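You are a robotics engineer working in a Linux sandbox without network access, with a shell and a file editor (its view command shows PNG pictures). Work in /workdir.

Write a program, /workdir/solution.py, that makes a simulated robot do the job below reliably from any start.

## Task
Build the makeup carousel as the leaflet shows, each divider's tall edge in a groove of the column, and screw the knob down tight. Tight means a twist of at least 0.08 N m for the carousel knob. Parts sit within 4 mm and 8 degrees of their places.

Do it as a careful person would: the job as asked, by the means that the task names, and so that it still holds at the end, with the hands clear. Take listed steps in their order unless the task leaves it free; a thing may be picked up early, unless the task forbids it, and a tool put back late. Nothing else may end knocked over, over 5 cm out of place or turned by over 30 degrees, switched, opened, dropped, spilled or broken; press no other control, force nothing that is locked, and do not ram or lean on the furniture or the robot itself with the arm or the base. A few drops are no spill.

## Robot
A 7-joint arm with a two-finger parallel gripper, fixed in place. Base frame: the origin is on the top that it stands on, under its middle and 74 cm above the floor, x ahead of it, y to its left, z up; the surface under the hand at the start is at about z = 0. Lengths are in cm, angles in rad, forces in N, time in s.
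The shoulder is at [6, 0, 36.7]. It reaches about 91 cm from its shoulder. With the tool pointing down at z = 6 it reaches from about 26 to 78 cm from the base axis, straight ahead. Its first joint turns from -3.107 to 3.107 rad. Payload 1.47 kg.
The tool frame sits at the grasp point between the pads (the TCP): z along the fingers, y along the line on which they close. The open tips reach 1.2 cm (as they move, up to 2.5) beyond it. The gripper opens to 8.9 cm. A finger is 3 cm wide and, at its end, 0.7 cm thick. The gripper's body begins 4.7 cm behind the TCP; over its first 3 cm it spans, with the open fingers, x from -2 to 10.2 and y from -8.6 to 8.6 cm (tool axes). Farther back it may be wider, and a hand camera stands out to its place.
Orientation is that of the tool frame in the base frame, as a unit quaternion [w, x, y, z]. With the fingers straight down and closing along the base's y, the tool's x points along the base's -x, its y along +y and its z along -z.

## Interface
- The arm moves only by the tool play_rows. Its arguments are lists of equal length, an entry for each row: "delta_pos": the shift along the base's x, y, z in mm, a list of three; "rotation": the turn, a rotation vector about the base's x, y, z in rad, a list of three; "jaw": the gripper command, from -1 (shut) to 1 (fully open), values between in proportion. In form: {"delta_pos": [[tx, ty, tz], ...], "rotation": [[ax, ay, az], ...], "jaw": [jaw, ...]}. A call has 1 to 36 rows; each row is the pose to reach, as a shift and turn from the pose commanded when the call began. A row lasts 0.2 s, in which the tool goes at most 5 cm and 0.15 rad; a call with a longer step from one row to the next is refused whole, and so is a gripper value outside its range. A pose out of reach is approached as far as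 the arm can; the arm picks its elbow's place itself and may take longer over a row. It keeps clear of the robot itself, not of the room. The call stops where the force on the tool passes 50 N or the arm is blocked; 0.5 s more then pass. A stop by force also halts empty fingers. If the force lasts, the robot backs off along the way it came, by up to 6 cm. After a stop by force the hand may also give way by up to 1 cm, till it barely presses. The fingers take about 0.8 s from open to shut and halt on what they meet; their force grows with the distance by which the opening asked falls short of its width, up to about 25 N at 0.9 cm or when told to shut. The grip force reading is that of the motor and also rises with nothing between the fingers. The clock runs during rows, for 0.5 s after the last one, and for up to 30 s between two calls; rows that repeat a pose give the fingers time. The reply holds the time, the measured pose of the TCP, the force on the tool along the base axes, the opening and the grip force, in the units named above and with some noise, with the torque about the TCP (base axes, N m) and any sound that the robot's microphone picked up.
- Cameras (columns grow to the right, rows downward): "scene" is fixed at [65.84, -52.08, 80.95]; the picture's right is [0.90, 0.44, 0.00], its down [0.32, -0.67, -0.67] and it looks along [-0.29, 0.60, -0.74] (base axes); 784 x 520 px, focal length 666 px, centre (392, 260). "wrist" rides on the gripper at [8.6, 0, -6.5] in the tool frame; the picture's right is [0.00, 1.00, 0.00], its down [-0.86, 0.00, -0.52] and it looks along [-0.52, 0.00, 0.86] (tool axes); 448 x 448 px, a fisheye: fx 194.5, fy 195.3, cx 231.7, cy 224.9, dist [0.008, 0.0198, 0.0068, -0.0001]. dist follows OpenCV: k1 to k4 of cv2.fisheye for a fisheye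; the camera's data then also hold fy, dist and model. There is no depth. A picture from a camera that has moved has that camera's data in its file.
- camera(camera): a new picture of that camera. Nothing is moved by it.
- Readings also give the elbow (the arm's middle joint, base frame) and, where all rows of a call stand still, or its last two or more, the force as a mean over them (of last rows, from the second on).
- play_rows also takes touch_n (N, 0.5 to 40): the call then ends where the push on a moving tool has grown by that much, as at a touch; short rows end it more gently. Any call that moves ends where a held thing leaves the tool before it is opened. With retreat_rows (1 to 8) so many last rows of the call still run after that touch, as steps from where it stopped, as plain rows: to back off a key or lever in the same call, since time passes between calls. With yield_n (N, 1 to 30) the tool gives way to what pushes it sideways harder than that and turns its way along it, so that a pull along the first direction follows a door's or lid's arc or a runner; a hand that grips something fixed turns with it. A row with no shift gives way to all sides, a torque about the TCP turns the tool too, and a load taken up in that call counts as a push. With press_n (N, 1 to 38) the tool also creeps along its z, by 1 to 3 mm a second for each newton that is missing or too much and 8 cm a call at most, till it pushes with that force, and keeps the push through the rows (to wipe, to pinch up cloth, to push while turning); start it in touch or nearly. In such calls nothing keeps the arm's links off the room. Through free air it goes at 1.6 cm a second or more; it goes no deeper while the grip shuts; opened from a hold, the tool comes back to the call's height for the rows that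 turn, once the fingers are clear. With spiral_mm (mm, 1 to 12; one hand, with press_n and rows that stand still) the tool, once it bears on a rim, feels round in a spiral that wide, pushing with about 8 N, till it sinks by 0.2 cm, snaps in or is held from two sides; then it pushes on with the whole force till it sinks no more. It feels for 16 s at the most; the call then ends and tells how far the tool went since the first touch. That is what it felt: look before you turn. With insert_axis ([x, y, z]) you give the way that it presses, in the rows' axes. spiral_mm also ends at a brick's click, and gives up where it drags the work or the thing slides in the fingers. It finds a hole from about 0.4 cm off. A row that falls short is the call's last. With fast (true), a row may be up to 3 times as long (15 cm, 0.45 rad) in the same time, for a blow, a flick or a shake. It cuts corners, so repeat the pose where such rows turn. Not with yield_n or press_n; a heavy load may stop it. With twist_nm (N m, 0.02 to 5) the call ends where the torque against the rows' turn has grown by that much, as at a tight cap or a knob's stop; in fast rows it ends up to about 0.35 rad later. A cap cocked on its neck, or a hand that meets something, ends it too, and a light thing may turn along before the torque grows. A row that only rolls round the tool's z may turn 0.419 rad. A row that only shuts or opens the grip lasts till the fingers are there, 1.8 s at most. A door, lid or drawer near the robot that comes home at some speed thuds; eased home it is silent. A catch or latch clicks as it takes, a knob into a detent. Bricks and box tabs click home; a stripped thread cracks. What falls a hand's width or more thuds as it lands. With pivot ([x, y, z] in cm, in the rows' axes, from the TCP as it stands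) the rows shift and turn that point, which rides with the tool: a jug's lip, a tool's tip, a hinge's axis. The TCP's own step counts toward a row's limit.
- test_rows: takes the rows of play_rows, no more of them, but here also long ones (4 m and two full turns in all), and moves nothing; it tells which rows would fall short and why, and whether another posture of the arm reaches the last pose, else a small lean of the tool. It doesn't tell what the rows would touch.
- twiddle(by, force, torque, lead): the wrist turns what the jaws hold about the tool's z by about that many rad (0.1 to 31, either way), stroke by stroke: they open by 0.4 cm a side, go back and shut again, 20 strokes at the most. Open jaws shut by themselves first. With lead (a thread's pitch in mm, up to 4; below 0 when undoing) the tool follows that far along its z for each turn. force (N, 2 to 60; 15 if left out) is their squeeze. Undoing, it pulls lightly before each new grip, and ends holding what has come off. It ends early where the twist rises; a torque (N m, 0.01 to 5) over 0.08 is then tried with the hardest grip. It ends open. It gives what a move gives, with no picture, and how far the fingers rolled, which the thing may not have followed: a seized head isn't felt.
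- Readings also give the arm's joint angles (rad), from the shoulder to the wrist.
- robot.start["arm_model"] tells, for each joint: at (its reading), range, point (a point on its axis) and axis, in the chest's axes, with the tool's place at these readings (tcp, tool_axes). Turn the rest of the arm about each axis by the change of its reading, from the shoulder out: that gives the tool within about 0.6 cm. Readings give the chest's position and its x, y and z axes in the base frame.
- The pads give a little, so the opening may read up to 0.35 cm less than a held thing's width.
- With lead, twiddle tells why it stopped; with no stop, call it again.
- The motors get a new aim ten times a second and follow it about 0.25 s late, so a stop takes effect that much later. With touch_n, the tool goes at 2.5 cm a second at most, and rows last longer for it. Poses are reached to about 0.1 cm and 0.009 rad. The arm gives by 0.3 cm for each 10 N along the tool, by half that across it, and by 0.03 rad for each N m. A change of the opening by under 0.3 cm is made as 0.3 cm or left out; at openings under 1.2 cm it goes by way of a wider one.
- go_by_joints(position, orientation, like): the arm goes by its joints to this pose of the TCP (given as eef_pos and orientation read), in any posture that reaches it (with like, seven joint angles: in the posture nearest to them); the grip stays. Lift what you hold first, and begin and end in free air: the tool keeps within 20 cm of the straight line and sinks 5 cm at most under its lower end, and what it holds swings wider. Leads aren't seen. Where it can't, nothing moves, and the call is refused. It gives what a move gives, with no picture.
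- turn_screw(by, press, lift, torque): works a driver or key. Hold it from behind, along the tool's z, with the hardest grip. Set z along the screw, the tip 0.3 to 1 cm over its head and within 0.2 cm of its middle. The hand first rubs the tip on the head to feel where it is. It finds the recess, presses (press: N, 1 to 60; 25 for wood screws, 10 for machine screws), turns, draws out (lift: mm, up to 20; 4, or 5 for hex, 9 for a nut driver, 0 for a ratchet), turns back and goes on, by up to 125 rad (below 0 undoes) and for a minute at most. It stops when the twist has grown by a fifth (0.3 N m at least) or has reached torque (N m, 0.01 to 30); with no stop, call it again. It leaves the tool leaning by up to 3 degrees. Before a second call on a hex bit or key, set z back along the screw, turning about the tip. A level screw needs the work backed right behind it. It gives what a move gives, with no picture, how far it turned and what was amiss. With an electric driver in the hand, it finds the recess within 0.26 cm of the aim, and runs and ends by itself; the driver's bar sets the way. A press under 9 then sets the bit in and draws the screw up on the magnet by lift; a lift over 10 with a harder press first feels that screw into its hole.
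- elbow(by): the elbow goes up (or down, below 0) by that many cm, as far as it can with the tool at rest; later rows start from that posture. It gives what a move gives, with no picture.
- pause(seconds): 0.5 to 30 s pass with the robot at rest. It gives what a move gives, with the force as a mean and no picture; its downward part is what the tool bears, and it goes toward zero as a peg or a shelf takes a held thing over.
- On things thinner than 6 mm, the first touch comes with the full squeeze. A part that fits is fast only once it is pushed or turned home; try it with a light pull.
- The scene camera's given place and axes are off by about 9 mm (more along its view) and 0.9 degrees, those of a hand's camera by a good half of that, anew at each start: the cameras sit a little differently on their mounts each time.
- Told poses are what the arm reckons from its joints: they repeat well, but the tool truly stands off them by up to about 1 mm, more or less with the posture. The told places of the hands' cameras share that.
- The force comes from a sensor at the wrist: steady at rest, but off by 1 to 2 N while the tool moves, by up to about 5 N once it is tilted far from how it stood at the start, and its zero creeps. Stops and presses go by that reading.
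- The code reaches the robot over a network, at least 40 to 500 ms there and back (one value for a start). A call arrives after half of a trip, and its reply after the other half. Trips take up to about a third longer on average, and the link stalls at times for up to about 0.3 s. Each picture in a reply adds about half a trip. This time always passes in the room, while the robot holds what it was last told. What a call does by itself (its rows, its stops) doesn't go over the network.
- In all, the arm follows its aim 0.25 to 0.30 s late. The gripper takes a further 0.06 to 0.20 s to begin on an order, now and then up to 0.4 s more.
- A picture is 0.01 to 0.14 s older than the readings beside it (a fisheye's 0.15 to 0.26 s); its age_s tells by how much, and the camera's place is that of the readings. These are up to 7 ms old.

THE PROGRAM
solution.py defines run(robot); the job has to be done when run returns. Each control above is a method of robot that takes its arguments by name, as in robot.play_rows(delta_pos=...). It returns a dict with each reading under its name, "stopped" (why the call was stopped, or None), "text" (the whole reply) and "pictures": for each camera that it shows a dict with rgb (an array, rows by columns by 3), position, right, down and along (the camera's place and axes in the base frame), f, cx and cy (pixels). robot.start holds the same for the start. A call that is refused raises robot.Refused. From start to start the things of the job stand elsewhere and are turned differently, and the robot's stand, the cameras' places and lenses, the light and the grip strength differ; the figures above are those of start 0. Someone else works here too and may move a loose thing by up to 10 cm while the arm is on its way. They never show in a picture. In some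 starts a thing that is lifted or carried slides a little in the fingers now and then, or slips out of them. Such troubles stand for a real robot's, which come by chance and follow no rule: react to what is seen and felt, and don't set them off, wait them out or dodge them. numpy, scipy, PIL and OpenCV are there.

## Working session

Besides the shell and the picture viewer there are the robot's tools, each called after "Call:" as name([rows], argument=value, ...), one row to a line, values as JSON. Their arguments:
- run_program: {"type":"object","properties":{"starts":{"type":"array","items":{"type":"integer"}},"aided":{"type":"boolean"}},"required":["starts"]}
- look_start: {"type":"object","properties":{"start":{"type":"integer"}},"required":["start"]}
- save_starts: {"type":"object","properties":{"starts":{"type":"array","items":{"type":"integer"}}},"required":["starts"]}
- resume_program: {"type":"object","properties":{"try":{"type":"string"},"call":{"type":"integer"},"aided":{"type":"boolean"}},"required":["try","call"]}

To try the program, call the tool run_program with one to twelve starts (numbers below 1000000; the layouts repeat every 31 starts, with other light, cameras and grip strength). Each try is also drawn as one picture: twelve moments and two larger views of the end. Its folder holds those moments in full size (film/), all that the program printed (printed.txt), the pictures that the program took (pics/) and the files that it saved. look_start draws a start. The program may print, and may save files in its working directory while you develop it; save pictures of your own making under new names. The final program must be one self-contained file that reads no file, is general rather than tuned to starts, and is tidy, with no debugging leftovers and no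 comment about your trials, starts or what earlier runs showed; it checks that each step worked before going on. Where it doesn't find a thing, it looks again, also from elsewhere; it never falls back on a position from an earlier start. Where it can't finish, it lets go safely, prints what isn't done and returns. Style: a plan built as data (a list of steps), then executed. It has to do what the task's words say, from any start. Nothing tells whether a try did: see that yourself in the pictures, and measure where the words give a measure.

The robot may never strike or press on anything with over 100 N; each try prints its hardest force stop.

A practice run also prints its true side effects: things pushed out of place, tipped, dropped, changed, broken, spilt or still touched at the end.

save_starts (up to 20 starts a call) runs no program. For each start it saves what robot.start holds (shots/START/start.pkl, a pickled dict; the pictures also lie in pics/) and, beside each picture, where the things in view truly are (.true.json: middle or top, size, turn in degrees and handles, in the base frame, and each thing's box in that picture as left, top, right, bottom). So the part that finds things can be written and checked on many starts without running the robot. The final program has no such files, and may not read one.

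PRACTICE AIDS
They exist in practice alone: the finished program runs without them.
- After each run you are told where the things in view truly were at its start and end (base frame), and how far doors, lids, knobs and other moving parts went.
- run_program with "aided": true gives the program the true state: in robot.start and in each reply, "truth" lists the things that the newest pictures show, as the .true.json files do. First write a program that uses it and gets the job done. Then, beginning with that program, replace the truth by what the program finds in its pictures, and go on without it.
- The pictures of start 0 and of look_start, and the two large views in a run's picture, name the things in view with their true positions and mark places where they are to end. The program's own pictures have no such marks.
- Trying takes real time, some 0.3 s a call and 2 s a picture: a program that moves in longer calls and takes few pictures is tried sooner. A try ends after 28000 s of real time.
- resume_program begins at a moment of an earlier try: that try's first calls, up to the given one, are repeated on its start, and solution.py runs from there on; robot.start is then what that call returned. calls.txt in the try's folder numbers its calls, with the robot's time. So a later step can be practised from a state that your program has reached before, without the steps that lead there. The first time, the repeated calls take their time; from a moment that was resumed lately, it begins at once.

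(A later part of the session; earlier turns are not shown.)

Call:
run_program(starts=[1,2,3,4,5,6,7,8,9,10,11,12], aided=true)

```text
start 1: the program ran to its end; ended at 45 s after 23 calls; force stops 0; side effects: none; picture: runs/014_start1/film.png
truly, at the start (base frame, cm): carousel foot middle [48.1, -9.7, 7.1], turned -140.0 degrees; large carousel dish middle [28.8, 4.8, 1.4], turned 134.0 degrees; grooved column middle [42.5, 20.8, 5.0], turned 29.0 degrees; carousel divider middle [34.0, -26.5, 5.4], turned -98.0 degrees; carousel divider middle [39.0, -27.2, 5.4], turned -98.0 degrees; carousel divider middle [43.9, -27.9, 5.4], turned -98.0 degrees; small carousel dish middle [63.3, -32.2, 1.2], turned -73.0 degrees; carousel knob middle [27.0, -17.4, 1.7], turned -5.0 degrees; slotted block middle [39.0, -27.2, 1.1], turned -8.0 degrees
truly, at the end (base frame, cm): carousel foot middle [48.1, -9.7, 7.1], turned -140.0 degrees; large carousel dish middle [28.8, 4.8, 1.4], turned 134.0 degrees; grooved column middle [42.5, 20.8, 5.0], turned 29.0 degrees; carousel divider middle [34.0, -26.5, 5.4], turned -98.0 degrees; carousel divider middle [39.0, -27.2, 5.4], turned -98.0 degrees; carousel divider middle [43.9, -27.9, 5.4], turned -98.0 degrees; small carousel dish middle [63.3, -32.2, 1.2], turned -73.0 degrees; carousel knob middle [27.0, -17.4, 1.7], turned -5.0 degrees; leaflet middle [70.7, 5.8, 13.3], turned -43.0 degrees; slotted block middle [39.0, -27.2, 1.1], turned -8.0 degrees
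A 3.6 [47.41, -9.65, 40.0] [-0.002, -0.193, 0.981, 0.001] F [0.0, 0.3, 0.0] M [-0.04, -0.01, 0.0] w 8.87 0.1  
[-0.094, -0.248, -0.045, 2.089, -0.01, 1.299, -2.007]
 25.6 [52.89, -4.66, 18.9] [-0.001, -0.396, 0.918, 0.0] F [0.3, -0.3, 0.0] M [0.04, 0.04, 0.01] w 8.87 0.0  ['mean force: [0.43, 0.07, -0.05]']
 30.4 [41.31, -8.15, 19.03] [0.001, 0.994, -0.111, 0.002] F [0.0, 0.1, 0.3] M [-0.02, 0.0, 0.0] w 8.87 0.0  ['mean force: [0.02, -0.04, 0.17]']
 34.9 [50.19, -16.36, 19.05] [0.001, 0.592, 0.806, -0.002] F [0.1, 0.0, -0.2] M [0.01, 0.01, 0.0] w 8.87 0.1  ['mean force: [0.27, -0.02, 0.01]']
 38.2 [46.68, -11.07, 29.97] [0.002, 0.926, 0.377, 0.001] F [0.1, -0.1, 0.0] M [0.02, 0.02, 0.0] w 8.87 0.0  ['mean force: [-0.01, 0.07, 0.16]']
 42.7 [44.05, 1.57, 30.02] [0.0, 0.816, -0.578, 0.002] F [0.0, -0.3, 0.2] M [0.04, -0.01, 0.0] w 8.87 0.0  ['mean force: [0.12, 0.07, 0.14]']

start 2: the program ran to its end; ended at 39 s after 23 calls; force stops 0; side effects: none; picture: runs/014_start2/film.png
truly, at the start (base frame, cm): carousel foot middle [42.7, 12.7, 7.1], turned 121.0 degrees; large carousel dish middle [23.7, 23.2, 1.4], turned 137.0 degrees; grooved column middle [32.5, 36.6, 5.0], turned 35.0 degrees; carousel divider middle [36.3, -7.1, 5.4], turned -156.0 degrees; carousel divider middle [38.3, -11.7, 5.4], turned -156.0 degrees; carousel divider middle [40.3, -16.3, 5.4], turned -156.0 degrees; small carousel dish middle [57.4, -1.4, 1.2], turned 42.0 degrees; carousel knob middle [25.4, 5.0, 1.7], turned -131.0 degrees; leaflet middle [59.4, 32.7, 13.3], turned -45.0 degrees
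truly, at the end (base frame, cm): carousel foot middle [42.7, 12.7, 7.1], turned 121.0 degrees; large carousel dish middle [23.7, 23.2, 1.4], turned 137.0 degrees; grooved column middle [32.5, 36.6, 5.0], turned 35.0 degrees; carousel divider middle [36.3, -7.1, 5.4], turned -156.0 degrees; carousel divider middle [38.3, -11.7, 5.4], turned -156.0 degrees; carousel divider middle [40.3, -16.3, 5.4], turned -156.0 degrees; small carousel dish middle [57.4, -1.4, 1.2], turned 42.0 degrees; carousel knob middle [25.4, 5.0, 1.7], turned -131.0 degrees; leaflet middle [59.4, 32.7, 13.3], turned -45.0 degrees; slotted block middle [38.3, -11.7, 1.1], turned -66.0 degrees
A 3.8 [41.54, 5.92, 40.06] [0.001, 0.237, 0.972, 0.003] F [-0.1, 0.1, 0.1] M [-0.01, -0.01, 0.0] w 8.88 0.1  
[0.284, -0.466, -0.012, 2.274, -0.005, 1.337, -1.99]
 20.4 [43.97, 19.63, 18.95] [0.0, -0.636, 0.772, -0.002] F [-0.3, 0.0, 0.0] M [0.0, -0.04, 0.0] w 8.88 0.0  ['mean force: [0.33, 0.06, -0.32]']
 25.0 [36.08, 10.34, 19.01] [-0.001, 0.987, 0.163, 0.0] F [0.2, 0.0, -0.4] M [0.01, 0.03, -0.01] w 8.88 0.1  ['mean force: [0.06, 0.02, 0.16]']
 29.6 [48.08, 8.18, 19.03] [-0.001, 0.348, 0.938, -0.001] F [0.0, 0.3, 0.2] M [-0.03, 0.0, -0.01] w 8.88 0.1  ['mean force: [0.02, 0.08, 0.08]']
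 32.5 [42.21, 10.7, 29.99] [0.003, 0.784, 0.621, 0.002] F [0.2, 0.2, 0.0] M [-0.03, 0.04, -0.01] w 8.88 0.0  ['mean force: [-0.1, 0.02, 0.24]']
 36.9 [33.31, 20.16, 30.05] [-0.002, 0.944, -0.33, 0.0] F [-0.1, 0.1, 0.2] M [-0.01, -0.02, -0.01] w 8.88 0.0  ['mean force: [-0.08, 0.19, 0.21]']

start 3: the program ran to its end; ended at 40 s after 23 calls; force stops 0; side effects: none; picture: runs/014_start3/film.png
truly, at the start (base frame, cm): carousel foot middle [50.7, -14.4, 7.1], turned -134.0 degrees; large carousel dish middle [23.0, -9.3, 1.4], turned 128.0 degrees; grooved column middle [37.6, -25.1, 5.0], turned -86.0 degrees; carousel divider middle [37.7, -36.6, 5.4], turned -138.0 degrees; carousel divider middle [41.0, -40.4, 5.4], turned -138.0 degrees; carousel divider middle [44.4, -44.1, 5.4], turned -138.0 degrees; small carousel dish middle [71.9, -28.5, 1.2], turned -163.0 degrees; carousel knob middle [54.9, -1.8, 1.7], turned 12.0 degrees; slotted block middle [41.0, -40.4, 1.1], turned -48.0 degrees
truly, at the end (base frame, cm): carousel foot middle [50.7, -14.4, 7.1], turned -134.0 degrees; large carousel dish middle [23.0, -9.3, 1.4], turned 128.0 degrees; grooved column middle [37.6, -25.1, 5.0], turned -86.0 degrees; carousel divider middle [37.7, -36.6, 5.4], turned -138.0 degrees; carousel divider middle [41.0, -40.4, 5.4], turned -138.0 degrees; carousel divider middle [44.4, -44.1, 5.4], turned -138.0 degrees; small carousel dish middle [71.9, -28.5, 1.2], turned -163.0 degrees; carousel knob middle [54.9, -1.8, 1.7], turned 12.0 degrees; leaflet middle [65.7, 6.3, 13.3], turned -45.0 degrees
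A 3.9 [50.21, -23.41, 39.95] [-0.002, -0.327, 0.945, -0.001] F [-0.2, -0.1, -0.5] M [-0.01, -0.03, 0.01] w 8.88 0.0  
[-0.796, 0.007, 0.38, 1.824, -0.002, 1.311, -2.03]
 23.1 [55.93, -9.65, 19.09] [0.001, -0.357, 0.934, 0.001] F [-0.1, 0.0, -0.1] M [0.0, -0.02, 0.0] w 8.88 0.0  ['mean force: [0.21, -0.06, -0.42]']
 27.2 [44.04, -12.26, 18.96] [-0.003, 0.988, -0.155, 0.001] F [-0.1, 0.0, 0.0] M [0.0, -0.01, 0.0] w 8.88 0.1  ['mean force: [-0.21, 0.01, -0.1]']
 31.2 [52.22, -21.25, 19.02] [0.0, 0.625, 0.78, -0.001] F [-0.2, 0.2, -0.3] M [-0.03, -0.02, 0.0] w 8.88 0.2  ['mean force: [-0.16, 0.07, -0.13]']
 33.9 [49.19, -15.66, 29.95] [0.002, 0.941, 0.337, -0.001] F [0.0, 0.1, -0.2] M [0.0, 0.01, 0.0] w 8.88 0.1  ['mean force: [-0.32, 0.15, -0.11]']
 37.9 [47.6, -2.76, 30.01] [0.002, 0.792, -0.61, 0.001] F [-0.2, 0.0, -0.1] M [0.0, -0.02, 0.01] w 8.88 0.1  ['mean force: [-0.13, 0.13, -0.11]']

start 4: the program ran to its end; ended at 46 s after 23 calls; force stops 0; side effects: none; picture: runs/014_start4/film.png
truly, at the start (base frame, cm): carousel foot middle [51.8, -2.5, 7.1], turned 53.0 degrees; large carousel dish middle [29.1, 12.3, 1.4], turned 144.0 degrees; grooved column middle [45.9, 25.8, 5.0], turned 80.0 degrees; carousel divider middle [54.5, -22.6, 5.4], turned -132.0 degrees; carousel divider middle [58.3, -25.9, 5.4], turned -132.0 degrees; carousel divider middle [62.0, -29.2, 5.4], turned -132.0 degrees; small carousel dish middle [65.6, -13.7, 1.2], turned 140.0 degrees; carousel knob middle [36.4, -4.7, 1.7], turned -96.0 degrees; slotted block middle [58.3, -25.9, 1.1], turned -42.0 degrees; leaflet middle [69.8, 12.5, 13.3], turned -43.0 degrees
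truly, at the end (base frame, cm): carousel foot middle [51.8, -2.5, 7.1], turned 53.0 degrees; large carousel dish middle [29.1, 12.3, 1.4], turned 144.0 degrees; grooved column middle [45.9, 25.8, 5.0], turned 80.0 degrees; carousel divider middle [54.5, -22.6, 5.4], turned -132.0 degrees; carousel divider middle [58.3, -25.9, 5.4], turned -132.0 degrees; carousel divider middle [62.0, -29.2, 5.4], turned -132.0 degrees; small carousel dish middle [65.6, -13.7, 1.2], turned 140.0 degrees; carousel knob middle [36.4, -4.7, 1.7], turned -96.0 degrees; leaflet middle [69.8, 12.5, 13.3], turned -43.0 degrees
A 3.6 [47.89, 9.42, 40.01] [0.001, -0.241, 0.97, -0.001] F [-0.1, 0.1, 0.2] M [0.0, -0.01, 0.0] w 8.89 0.0  
[0.284, -0.236, 0.019, 2.079, 0.003, 1.297, -2.018]
 25.4 [55.66, 3.4, 18.97] [0.002, -0.473, 0.881, 0.002] F [0.1, 0.2, 0.3] M [-0.04, 0.01, 0.0] w 8.89 0.0  ['mean force: [0.4, 0.14, -0.23]']
 30.3 [44.77, -2.15, 19.04] [0.0, 1.0, -0.026, 0.002] F [0.2, 0.0, -0.1] M [-0.01, 0.04, 0.0] w 8.89 0.0  ['mean force: [0.05, 0.02, -0.06]']
 35.0 [55.04, -8.76, 18.99] [-0.001, 0.52, 0.854, 0.0] F [0.1, -0.1, 0.0] M [0.01, 0.01, 0.0] w 8.89 0.0  ['mean force: [0.19, -0.12, -0.02]']
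 38.3 [50.57, -4.07, 30.03] [0.002, 0.891, 0.454, -0.001] F [0.3, -0.1, 0.0] M [0.0, 0.04, 0.0] w 8.89 0.0  ['mean force: [-0.04, -0.01, 0.18]']
 43.0 [45.9, 7.92, 30.0] [0.001, 0.864, -0.504, 0.001] F [0.0, 0.0, 0.2] M [0.0, 0.01, 0.0] w 8.89 0.0  ['mean force: [0.1, 0.13, 0.1]']

start 5: the program ran to its end; ended at 41 s after 23 calls; force stops 0; side effects: none; picture: runs/014_start5/film.png
truly, at the start (base frame, cm): carousel foot middle [33.7, -32.6, 7.1], turned -128.0 degrees; large carousel dish middle [27.9, -6.0, 1.4], turned 126.0 degrees; grooved column middle [50.4, -3.6, 5.0], turned 68.0 degrees; carousel divider middle [16.5, -39.8, 5.4], turned 164.0 degrees; carousel divider middle [15.2, -44.6, 5.4], turned 164.0 degrees; carousel divider middle [13.8, -49.4, 5.4], turned 164.0 degrees; small carousel dish middle [42.6, -57.1, 1.2], turned 10.0 degrees; carousel knob middle [46.5, -18.0, 1.7], turned 84.0 degrees; leaflet middle [64.1, -35.0, 13.3], turned -89.0 degrees
truly, at the end (base frame, cm): carousel foot middle [33.7, -32.6, 7.1], turned -128.0 degrees; large carousel dish middle [27.9, -6.0, 1.4], turned 126.0 degrees; grooved column middle [50.4, -3.6, 5.0], turned 68.0 degrees; carousel divider middle [16.5, -39.8, 5.4], turned 164.0 degrees; carousel divider middle [15.2, -44.6, 5.4], turned 164.0 degrees; carousel divider middle [13.8, -49.4, 5.4], turned 164.0 degrees; small carousel dish middle [42.6, -57.1, 1.2], turned 10.0 degrees; carousel knob middle [46.5, -18.0, 1.7], turned 84.0 degrees; leaflet middle [64.1, -35.0, 13.3], turned -89.0 degrees; slotted block middle [15.2, -44.6, 1.1], turned -106.0 degrees
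A 4.0 [32.24, -30.37, 39.94] [0.002, 0.281, 0.96, 0.002] F [-0.3, 0.1, 0.1] M [0.01, -0.04, 0.01] w 8.88 0.0  
[-0.757, -0.323, -0.009, 2.159, -0.005, 1.311, -2.007]
 23.5 [40.49, -31.33, 19.0] [-0.001, -0.087, 0.996, 0.0] F [0.1, 0.1, 0.0] M [-0.02, 0.01, 0.01] w 8.88 0.0  ['mean force: [0.15, -0.24, -0.49]']
 27.9 [29.19, -27.27, 19.01] [-0.001, 0.908, -0.419, 0.0] F [0.2, 0.2, -0.6] M [-0.02, 0.02, 0.01] w 8.88 0.0  ['mean force: [-0.01, 0.09, -0.32]']
 32.1 [31.44, -39.25, 18.99] [-0.002, 0.816, 0.578, -0.001] F [-0.2, -0.2, 0.6] M [0.03, -0.03, 0.0] w 8.88 0.0  ['mean force: [-0.07, -0.16, 0.21]']
 34.9 [31.67, -32.84, 29.95] [0.002, 0.998, 0.066, 0.0] F [-0.1, 0.0, 0.0] M [0.01, -0.01, 0.01] w 8.88 0.1  ['mean force: [0.07, 0.32, -0.1]']
 39.1 [37.18, -21.16, 30.07] [0.0, -0.598, 0.801, 0.001] F [0.4, 0.2, 0.5] M [-0.02, 0.05, 0.01] w 8.88 0.1  ['mean force: [0.5, 0.06, 0.01]']

start 6: the program ran to its end; ended at 49 s after 23 calls; force stops 0; side effects: none; picture: runs/014_start6/film.png
truly, at the start (base frame, cm): carousel foot middle [43.2, 0.7, 7.1], turned -151.0 degrees; large carousel dish middle [22.3, 8.8, 1.4], turned 135.0 degrees; grooved column middle [39.3, 25.5, 5.0], turned -127.0 degrees; carousel divider middle [47.1, -20.1, 5.4], turned -133.0 degrees; carousel divider middle [50.7, -23.5, 5.4], turned -133.0 degrees; carousel divider middle [54.3, -26.9, 5.4], turned -133.0 degrees; small carousel dish middle [31.0, -20.3, 1.2], turned 135.0 degrees; carousel knob middle [20.7, -9.0, 1.7], turned 59.0 degrees; slotted block middle [50.7, -23.5, 1.1], turned -43.0 degrees; leaflet middle [69.0, 10.6, 13.3], turned -46.0 degrees
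truly, at the end (base frame, cm): carousel foot middle [43.2, 0.7, 7.1], turned -151.0 degrees; large carousel dish middle [22.3, 8.8, 1.4], turned 135.0 degrees; grooved column middle [39.3, 25.5, 5.0], turned -127.0 degrees; carousel divider middle [47.1, -20.1, 5.4], turned -133.0 degrees; carousel divider middle [50.7, -23.5, 5.4], turned -133.0 degrees; carousel divider middle [54.3, -26.9, 5.4], turned -133.0 degrees; small carousel dish middle [31.0, -20.3, 1.2], turned 135.0 degrees; carousel knob middle [20.7, -9.0, 1.7], turned 59.0 degrees; leaflet middle [69.0, 10.6, 13.3], turned -46.0 degrees
A 5.2 [40.82, 16.67, 39.98] [0.002, -0.375, 0.927, 0.0] F [0.0, 0.1, 0.1] M [0.0, 0.0, 0.0] w 8.88 0.0  
[0.508, -0.377, 0.026, 2.204, 0.01, 1.312, -2.016]
 28.0 [46.54, 6.8, 19.01] [0.002, -0.505, 0.863, 0.002] F [0.0, 0.3, 0.1] M [-0.04, 0.0, 0.0] w 8.88 0.1  ['mean force: [0.38, 0.13, -0.28]']
 32.9 [36.18, 0.57, 18.97] [-0.002, 1.0, 0.009, 0.003] F [-0.1, 0.0, 0.2] M [0.0, -0.01, 0.0] w 8.88 0.1  ['mean force: [-0.1, -0.03, 0.15]']
 37.9 [46.86, -5.26, 19.06] [0.0, 0.488, 0.873, 0.0] F [-0.1, 0.2, 0.0] M [-0.02, -0.02, -0.01] w 8.88 0.1  ['mean force: [-0.09, 0.0, 0.04]']
 41.2 [42.17, -0.96, 30.0] [0.004, 0.873, 0.488, -0.001] F [0.0, 0.1, 0.0] M [-0.01, 0.0, 0.0] w 8.88 0.2  ['mean force: [-0.17, -0.04, 0.2]']
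 46.0 [36.53, 10.6, 29.99] [-0.003, 0.881, -0.473, 0.001] F [-0.1, -0.1, 0.0] M [0.02, -0.02, 0.0] w 8.88 0.0  ['mean force: [-0.21, 0.12, 0.07]']

start 7: the program ran to its end; ended at 40 s after 23 calls; force stops 0; side effects: none; picture: runs/014_start7/film.png
truly, at the start (base frame, cm): carousel foot middle [31.3, -19.5, 7.1], turned -158.0 degrees; large carousel dish middle [38.5, 10.4, 1.4], turned 129.0 degrees; grooved column middle [33.9, 29.3, 5.0], turned -139.0 degrees; carousel divider middle [48.1, -5.3, 5.4], turned -149.0 degrees; carousel divider middle [50.7, -9.6, 5.4], turned -149.0 degrees; carousel divider middle [53.3, -13.9, 5.4], turned -149.0 degrees; small carousel dish middle [75.6, -8.8, 1.2], turned 150.0 degrees; carousel knob middle [57.2, -27.6, 1.7], turned -72.0 degrees; slotted block middle [50.7, -9.6, 1.1], turned -59.0 degrees
truly, at the end (base frame, cm): carousel foot middle [31.3, -19.5, 7.1], turned -158.0 degrees; large carousel dish middle [38.5, 10.4, 1.4], turned 129.0 degrees; grooved column middle [33.9, 29.3, 5.0], turned -139.0 degrees; carousel divider middle [48.1, -5.3, 5.4], turned -149.0 degrees; carousel divider middle [50.7, -9.6, 5.4], turned -149.0 degrees; carousel divider middle [53.3, -13.9, 5.4], turned -149.0 degrees; small carousel dish middle [75.6, -8.8, 1.2], turned 150.0 degrees; carousel knob middle [57.2, -27.6, 1.7], turned -72.0 degrees; slotted block middle [50.7, -9.6, 1.1], turned -59.0 degrees
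A 3.8 [42.32, 5.19, 40.05] [-0.001, -0.352, 0.936, -0.003] F [0.0, 0.0, 0.1] M [0.0, -0.03, 0.01] w 8.88 0.0  
[0.276, -0.447, -0.031, 2.26, -0.01, 1.325, -1.988]
 23.1 [37.81, -16.8, 19.0] [-0.001, -0.19, 0.982, -0.001] F [0.2, 0.1, 0.1] M [-0.02, 0.01, 0.02] w 8.88 0.1  ['mean force: [0.52, -0.25, -0.27]']
 27.4 [25.76, -15.26, 18.95] [-0.002, 0.946, -0.323, 0.001] F [0.1, -0.1, -0.1] M [0.03, 0.02, 0.01] w 8.88 0.1  ['mean force: [-0.05, -0.16, 0.09]']
 31.6 [30.39, -26.45, 19.02] [0.001, 0.75, 0.661, 0.0] F [-0.2, 0.0, 0.2] M [0.01, -0.04, 0.02] w 8.88 0.1  ['mean force: [-0.05, -0.09, 0.23]']
 34.3 [29.41, -20.19, 30.04] [0.002, 0.985, 0.17, 0.001] F [-0.2, 0.0, 0.2] M [0.0, -0.04, 0.02] w 8.88 0.0  ['mean force: [-0.02, 0.11, 0.15]']
 38.3 [32.32, -7.56, 29.96] [0.002, -0.677, 0.736, 0.002] F [0.0, -0.2, 0.0] M [0.04, -0.01, 0.02] w 8.88 0.0  ['mean force: [0.01, 0.01, 0.12]']

start 8: the program ran to its end; ended at 39 s after 23 calls; force stops 0; side effects: none; picture: runs/014_start8/film.png
truly, at the start (base frame, cm): carousel foot middle [47.3, 3.3, 7.1], turned 83.0 degrees; large carousel dish middle [24.4, 15.4, 1.4], turned -176.0 degrees; grooved column middle [29.4, 33.8, 5.0], turned -142.0 degrees; carousel divider middle [69.0, 15.7, 5.4], turned -86.0 degrees; carousel divider middle [74.0, 16.0, 5.4], turned -86.0 degrees; carousel divider middle [79.0, 16.3, 5.4], turned -86.0 degrees; small carousel dish middle [45.6, 30.3, 1.2], turned 30.0 degrees; carousel knob middle [66.6, 4.9, 1.7], turned 69.0 degrees; leaflet middle [47.1, 51.5, 13.3], turned 0.0 degrees
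truly, at the end (base frame, cm): carousel foot middle [47.3, 3.3, 7.1], turned 83.0 degrees; large carousel dish middle [24.4, 15.4, 1.4], turned -176.0 degrees; grooved column middle [29.4, 33.8, 5.0], turned -142.0 degrees; carousel divider middle [69.0, 15.7, 5.4], turned -86.0 degrees; carousel divider middle [74.0, 16.0, 5.4], turned -86.0 degrees; carousel divider middle [79.0, 16.3, 5.4], turned -86.0 degrees; small carousel dish middle [45.6, 30.3, 1.2], turned 30.0 degrees; carousel knob middle [66.6, 4.9, 1.7], turned 69.0 degrees; leaflet middle [47.1, 51.5, 13.3], turned 0.0 degrees; slotted block middle [74.0, 16.0, 1.1], turned 4.0 degrees
A 4.4 [47.93, 14.47, 39.98] [0.002, 0.293, 0.956, -0.001] F [-0.3, 0.2, 0.2] M [-0.03, -0.04, 0.0] w 8.88 0.1  
[0.403, -0.188, 0.007, 2.032, 0.003, 1.295, -2.023]
 20.3 [50.31, 9.66, 19.02] [0.0, -0.534, 0.846, -0.002] F [-0.5, 0.4, -0.1] M [-0.06, -0.07, 0.0] w 8.88 0.0  ['mean force: [-0.22, 0.27, -0.13]']
 24.6 [40.31, 2.68, 18.98] [-0.001, 0.999, 0.038, 0.001] F [-0.3, 0.5, 0.1] M [-0.08, -0.04, 0.0] w 8.88 0.1  ['mean force: [-0.26, 0.37, -0.02]']
 29.1 [51.32, -2.38, 19.01] [0.001, 0.462, 0.887, 0.001] F [-0.1, 0.0, -0.1] M [0.0, -0.02, 0.01] w 8.88 0.0  ['mean force: [-0.14, -0.07, 0.15]']
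 32.0 [46.36, 1.47, 30.03] [0.0, 0.856, 0.516, -0.003] F [0.0, 0.2, 0.1] M [-0.03, 0.0, 0.0] w 8.88 0.1  ['mean force: [-0.42, 0.33, 0.33]']
 36.3 [40.06, 12.92, 29.94] [0.002, 0.896, -0.445, 0.001] F [0.0, -0.1, 0.0] M [0.01, 0.0, 0.0] w 8.88 0.1  ['mean force: [-0.18, 0.12, 0.2]']

start 9: the program ran to its end; ended at 40 s after 23 calls; force stops 0; side effects: none; picture: runs/014_start9/film.png
truly, at the start (base frame, cm): carousel foot middle [43.1, -14.1, 7.1], turned -44.0 degrees; large carousel dish middle [29.1, 3.5, 1.4], turned 140.0 degrees; grooved column middle [50.2, 2.3, 5.0], turned -26.0 degrees; carousel divider middle [53.0, -23.6, 5.4], turned -123.0 degrees; carousel divider middle [57.2, -26.2, 5.4], turned -123.0 degrees; carousel divider middle [61.4, -28.9, 5.4], turned -123.0 degrees; small carousel dish middle [69.3, -17.6, 1.2], turned -139.0 degrees; carousel knob middle [23.1, -12.6, 1.7], turned -15.0 degrees; slotted block middle [57.2, -26.2, 1.1], turned -33.0 degrees
truly, at the end (base frame, cm): carousel foot middle [43.1, -14.1, 7.1], turned -44.0 degrees; large carousel dish middle [29.1, 3.5, 1.4], turned 140.0 degrees; grooved column middle [50.2, 2.3, 5.0], turned -26.0 degrees; carousel divider middle [53.0, -23.6, 5.4], turned -123.0 degrees; carousel divider middle [57.2, -26.2, 5.4], turned -123.0 degrees; carousel divider middle [61.4, -28.9, 5.4], turned -123.0 degrees; small carousel dish middle [69.3, -17.6, 1.2], turned -139.0 degrees; carousel knob middle [23.1, -12.6, 1.7], turned -15.0 degrees; leaflet middle [68.2, 9.9, 13.3], turned -45.0 degrees; slotted block middle [57.2, -26.2, 1.1], turned -33.0 degrees
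A 4.0 [46.73, -12.5, 39.95] [-0.002, -0.292, 0.957, -0.001] F [0.0, -0.1, 0.0] M [0.01, -0.01, 0.0] w 8.88 0.1  
[-0.166, -0.244, -0.04, 2.087, -0.01, 1.299, -2.004]
 22.7 [48.55, -9.65, 18.97] [0.001, -0.333, 0.943, 0.002] F [0.0, 0.1, 0.0] M [-0.02, 0.0, 0.0] w 8.88 0.1  ['mean force: [0.19, 0.02, -0.18]']
 26.8 [36.52, -11.66, 19.02] [-0.002, 0.983, -0.181, 0.001] F [-0.2, 0.4, 0.0] M [-0.05, -0.04, -0.01] w 8.88 0.0  ['mean force: [-0.37, 0.21, -0.01]']
 31.1 [44.27, -20.97, 18.95] [-0.001, 0.646, 0.763, 0.001] F [-0.1, -0.1, -0.1] M [0.0, -0.02, 0.0] w 8.88 0.0  ['mean force: [-0.06, -0.33, -0.06]']
 33.8 [41.44, -15.29, 30.02] [-0.001, 0.95, 0.313, -0.001] F [0.0, 0.0, -0.1] M [-0.01, -0.01, -0.01] w 8.88 0.1  ['mean force: [-0.21, 0.06, 0.18]']
 37.9 [40.71, -2.34, 30.05] [0.003, 0.778, -0.629, -0.002] F [0.0, -0.1, -0.2] M [0.02, -0.01, 0.0] w 8.88 0.0  ['mean force: [-0.17, 0.22, -0.2]']

start 10: the program ran to its end; ended at 38 s after 23 calls; force stops 0; side effects: none; picture: runs/014_start10/film.png
truly, at the start (base frame, cm): carousel foot middle [33.6, -25.9, 7.1], turned 40.0 degrees; large carousel dish middle [43.1, -2.3, 1.4], turned -131.0 degrees; grooved column middle [57.7, -8.8, 5.0], turned 31.0 degrees; carousel divider middle [55.5, -20.6, 5.4], turned -159.0 degrees; carousel divider middle [57.3, -25.3, 5.4], turned -159.0 degrees; carousel divider middle [59.1, -30.0, 5.4], turned -159.0 degrees; small carousel dish middle [75.4, -18.1, 1.2], turned 45.0 degrees; carousel knob middle [64.9, -40.4, 1.7], turned 150.0 degrees; leaflet middle [71.9, 11.8, 13.3], turned -44.0 degrees
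truly, at the end (base frame, cm): carousel foot middle [33.6, -25.9, 7.1], turned 40.0 degrees; large carousel dish middle [43.1, -2.3, 1.4], turned -131.0 degrees; grooved column middle [57.7, -8.8, 5.0], turned 31.0 degrees; carousel divider middle [55.5, -20.6, 5.4], turned -159.0 degrees; carousel divider middle [57.3, -25.3, 5.4], turned -159.0 degrees; carousel divider middle [59.1, -30.0, 5.4], turned -159.0 degrees; small carousel dish middle [75.4, -18.1, 1.2], turned 45.0 degrees; carousel knob middle [64.9, -40.4, 1.7], turned 150.0 degrees; slotted block middle [57.3, -25.3, 1.1], turned -69.0 degrees
A 4.4 [46.57, -7.92, 40.0] [0.0, 0.254, 0.967, -0.001] F [0.0, -0.1, -0.1] M [0.0, 0.01, 0.02] w 8.88 0.0  
[-0.072, -0.288, -0.03, 2.126, -0.012, 1.306, -1.998]
 21.4 [40.33, -23.89, 19.02] [0.0, -0.145, 0.989, -0.003] F [0.0, -0.1, 0.2] M [0.0, 0.01, 0.01] w 8.88 0.1  ['mean force: [0.27, -0.1, -0.16]']
 25.5 [28.49, -21.04, 18.97] [0.001, 0.93, -0.368, 0.0] F [0.2, 0.0, 0.0] M [-0.01, 0.03, 0.0] w 8.88 0.0  ['mean force: [0.03, -0.04, 0.01]']
 29.6 [32.0, -32.74, 18.97] [0.001, 0.782, 0.624, 0.001] F [-0.1, 0.0, 0.0] M [0.0, 0.0, 0.01] w 8.88 0.0  ['mean force: [-0.08, -0.12, -0.01]']
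 32.4 [31.72, -26.39, 30.04] [0.0, 0.992, 0.123, -0.001] F [0.0, -0.2, -0.1] M [0.01, 0.01, 0.01] w 8.88 0.0  ['mean force: [-0.07, 0.13, 0.04]']
 36.5 [35.76, -14.15, 29.99] [0.0, -0.639, 0.769, 0.0] F [0.1, -0.2, -0.1] M [0.02, 0.01, 0.01] w 8.88 0.1  ['mean force: [-0.01, -0.07, -0.07]']

start 11: the program ran to its end; ended at 40 s after 23 calls; force stops 0; side effects: none; picture: runs/014_start11/film.png
truly, at the start (base frame, cm): carousel foot middle [45.4, 29.8, 7.1], turned -88.0 degrees; large carousel dish middle [20.6, 23.2, 1.4], turned 178.0 degrees; grooved column middle [32.2, 44.4, 5.0], turned 88.0 degrees; carousel divider middle [63.5, 28.2, 5.4], turned -108.0 degrees; carousel divider middle [68.2, 26.6, 5.4], turned -108.0 degrees; carousel divider middle [73.0, 25.0, 5.4], turned -108.0 degrees; small carousel dish middle [45.8, 46.9, 1.2], turned -12.0 degrees; carousel knob middle [40.4, 14.0, 1.7], turned -131.0 degrees; slotted block middle [68.2, 26.6, 1.1], turned -18.0 degrees
truly, at the end (base frame, cm): carousel foot middle [45.4, 29.8, 7.1], turned -88.0 degrees; large carousel dish middle [20.6, 23.2, 1.4], turned 178.0 degrees; grooved column middle [32.2, 44.4, 5.0], turned 88.0 degrees; carousel divider middle [63.5, 28.2, 5.4], turned -108.0 degrees; carousel divider middle [68.2, 26.6, 5.4], turned -108.0 degrees; carousel divider middle [73.0, 25.0, 5.4], turned -108.0 degrees; small carousel dish middle [45.8, 46.9, 1.2], turned -12.0 degrees; carousel knob middle [40.4, 14.0, 1.7], turned -131.0 degrees; leaflet middle [45.7, 66.3, 13.3], turned -1.0 degrees
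A 2.9 [46.05, 29.93, 39.99] [-0.002, -0.07, 0.998, -0.002] F [0.3, 0.0, 0.1] M [0.01, 0.03, 0.0] w 8.88 0.1  
[0.279, 0.007, 0.436, 1.824, -0.005, 1.314, -2.025]
 20.4 [44.47, 36.73, 18.96] [0.001, 0.749, -0.663, -0.001] F [-0.2, 0.1, 0.0] M [-0.02, -0.03, -0.01] w 8.88 0.0  ['mean force: [-0.04, 0.14, -0.35]']
 25.0 [39.9, 25.53, 19.02] [0.0, 0.949, 0.316, 0.0] F [0.1, 0.1, -0.1] M [-0.02, 0.01, -0.01] w 8.88 0.0  ['mean force: [-0.06, 0.1, -0.16]']
 29.8 [51.84, 27.09, 18.95] [0.0, 0.197, 0.98, 0.004] F [-0.2, 0.3, 0.1] M [-0.05, -0.03, -0.02] w 8.88 0.1  ['mean force: [-0.09, 0.48, -0.06]']
 33.0 [45.56, 27.87, 30.07] [-0.001, 0.678, 0.735, -0.004] F [0.1, 0.2, 0.0] M [-0.04, 0.02, -0.01] w 8.88 0.0  ['mean force: [-0.18, 0.06, 0.04]']
 37.6 [34.09, 33.98, 29.96] [0.0, 0.985, -0.175, 0.002] F [-0.2, 0.2, 0.0] M [-0.03, -0.03, -0.01] w 8.88 0.0  ['mean force: [-0.21, 0.22, 0.28]']

start 12: the program ran to its end; ended at 41 s after 23 calls; force stops 0; side effects: none; picture: runs/014_start12/film.png
truly, at the start (base frame, cm): carousel foot middle [40.3, 2.4, 7.1], turned 140.0 degrees; large carousel dish middle [24.6, 24.4, 1.4], turned 164.0 degrees; grooved column middle [49.8, 10.6, 5.0], turned 7.0 degrees; carousel divider middle [42.5, -15.6, 5.4], turned -106.0 degrees; carousel divider middle [47.4, -17.0, 5.4], turned -106.0 degrees; carousel divider middle [52.2, -18.3, 5.4], turned -106.0 degrees; small carousel dish middle [58.4, -6.5, 1.2], turned -146.0 degrees; carousel knob middle [43.7, 18.6, 1.7], turned -107.0 degrees; slotted block middle [47.4, -17.0, 1.1], turned -16.0 degrees
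truly, at the end (base frame, cm): carousel foot middle [40.3, 2.4, 7.1], turned 140.0 degrees; large carousel dish middle [24.6, 24.4, 1.4], turned 164.0 degrees; grooved column middle [49.8, 10.6, 5.0], turned 7.0 degrees; carousel divider middle [42.5, -15.6, 5.4], turned -106.0 degrees; carousel divider middle [47.4, -17.0, 5.4], turned -106.0 degrees; carousel divider middle [52.2, -18.3, 5.4], turned -106.0 degrees; small carousel dish middle [58.4, -6.5, 1.2], turned -146.0 degrees; carousel knob middle [43.7, 18.6, 1.7], turned -107.0 degrees; leaflet middle [55.9, 28.5, 13.3], turned -44.0 degrees; slotted block middle [47.4, -17.0, 1.1], turned -16.0 degrees
A 4.3 [41.17, 7.65, 40.05] [-0.002, -0.434, 0.901, -0.003] F [-0.3, 0.1, 0.3] M [0.0, -0.05, 0.0] w 8.88 0.1  
[0.314, -0.469, -0.002, 2.278, 0.002, 1.332, -1.998]
 23.6 [43.43, 8.7, 19.01] [0.0, -0.527, 0.85, 0.0] F [-0.3, 0.1, 0.5] M [-0.02, -0.04, 0.0] w 8.88 0.0  ['mean force: [0.04, 0.0, 0.05]']
 28.0 [33.29, 1.88, 18.99] [-0.002, 0.999, 0.035, -0.001] F [-0.3, -0.4, 0.6] M [0.07, -0.04, 0.0] w 8.88 0.0  ['mean force: [-0.25, -0.29, 0.42]']
 32.1 [44.23, -3.39, 19.02] [0.001, 0.465, 0.885, 0.002] F [-0.2, -0.2, 0.4] M [0.03, -0.03, 0.0] w 8.88 0.0  ['mean force: [-0.2, -0.25, 0.36]']
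 34.9 [39.34, 0.65, 29.99] [0.001, 0.86, 0.51, 0.0] F [0.4, -0.3, -0.1] M [0.06, 0.05, 0.0] w 8.88 0.0  ['mean force: [-0.19, -0.14, 0.17]']
 39.1 [33.15, 12.01, 29.96] [0.001, 0.893, -0.451, 0.002] F [-0.2, -0.4, -0.2] M [0.07, -0.04, 0.01] w 8.88 0.0  ['mean force: [-0.38, -0.21, 0.1]']
```

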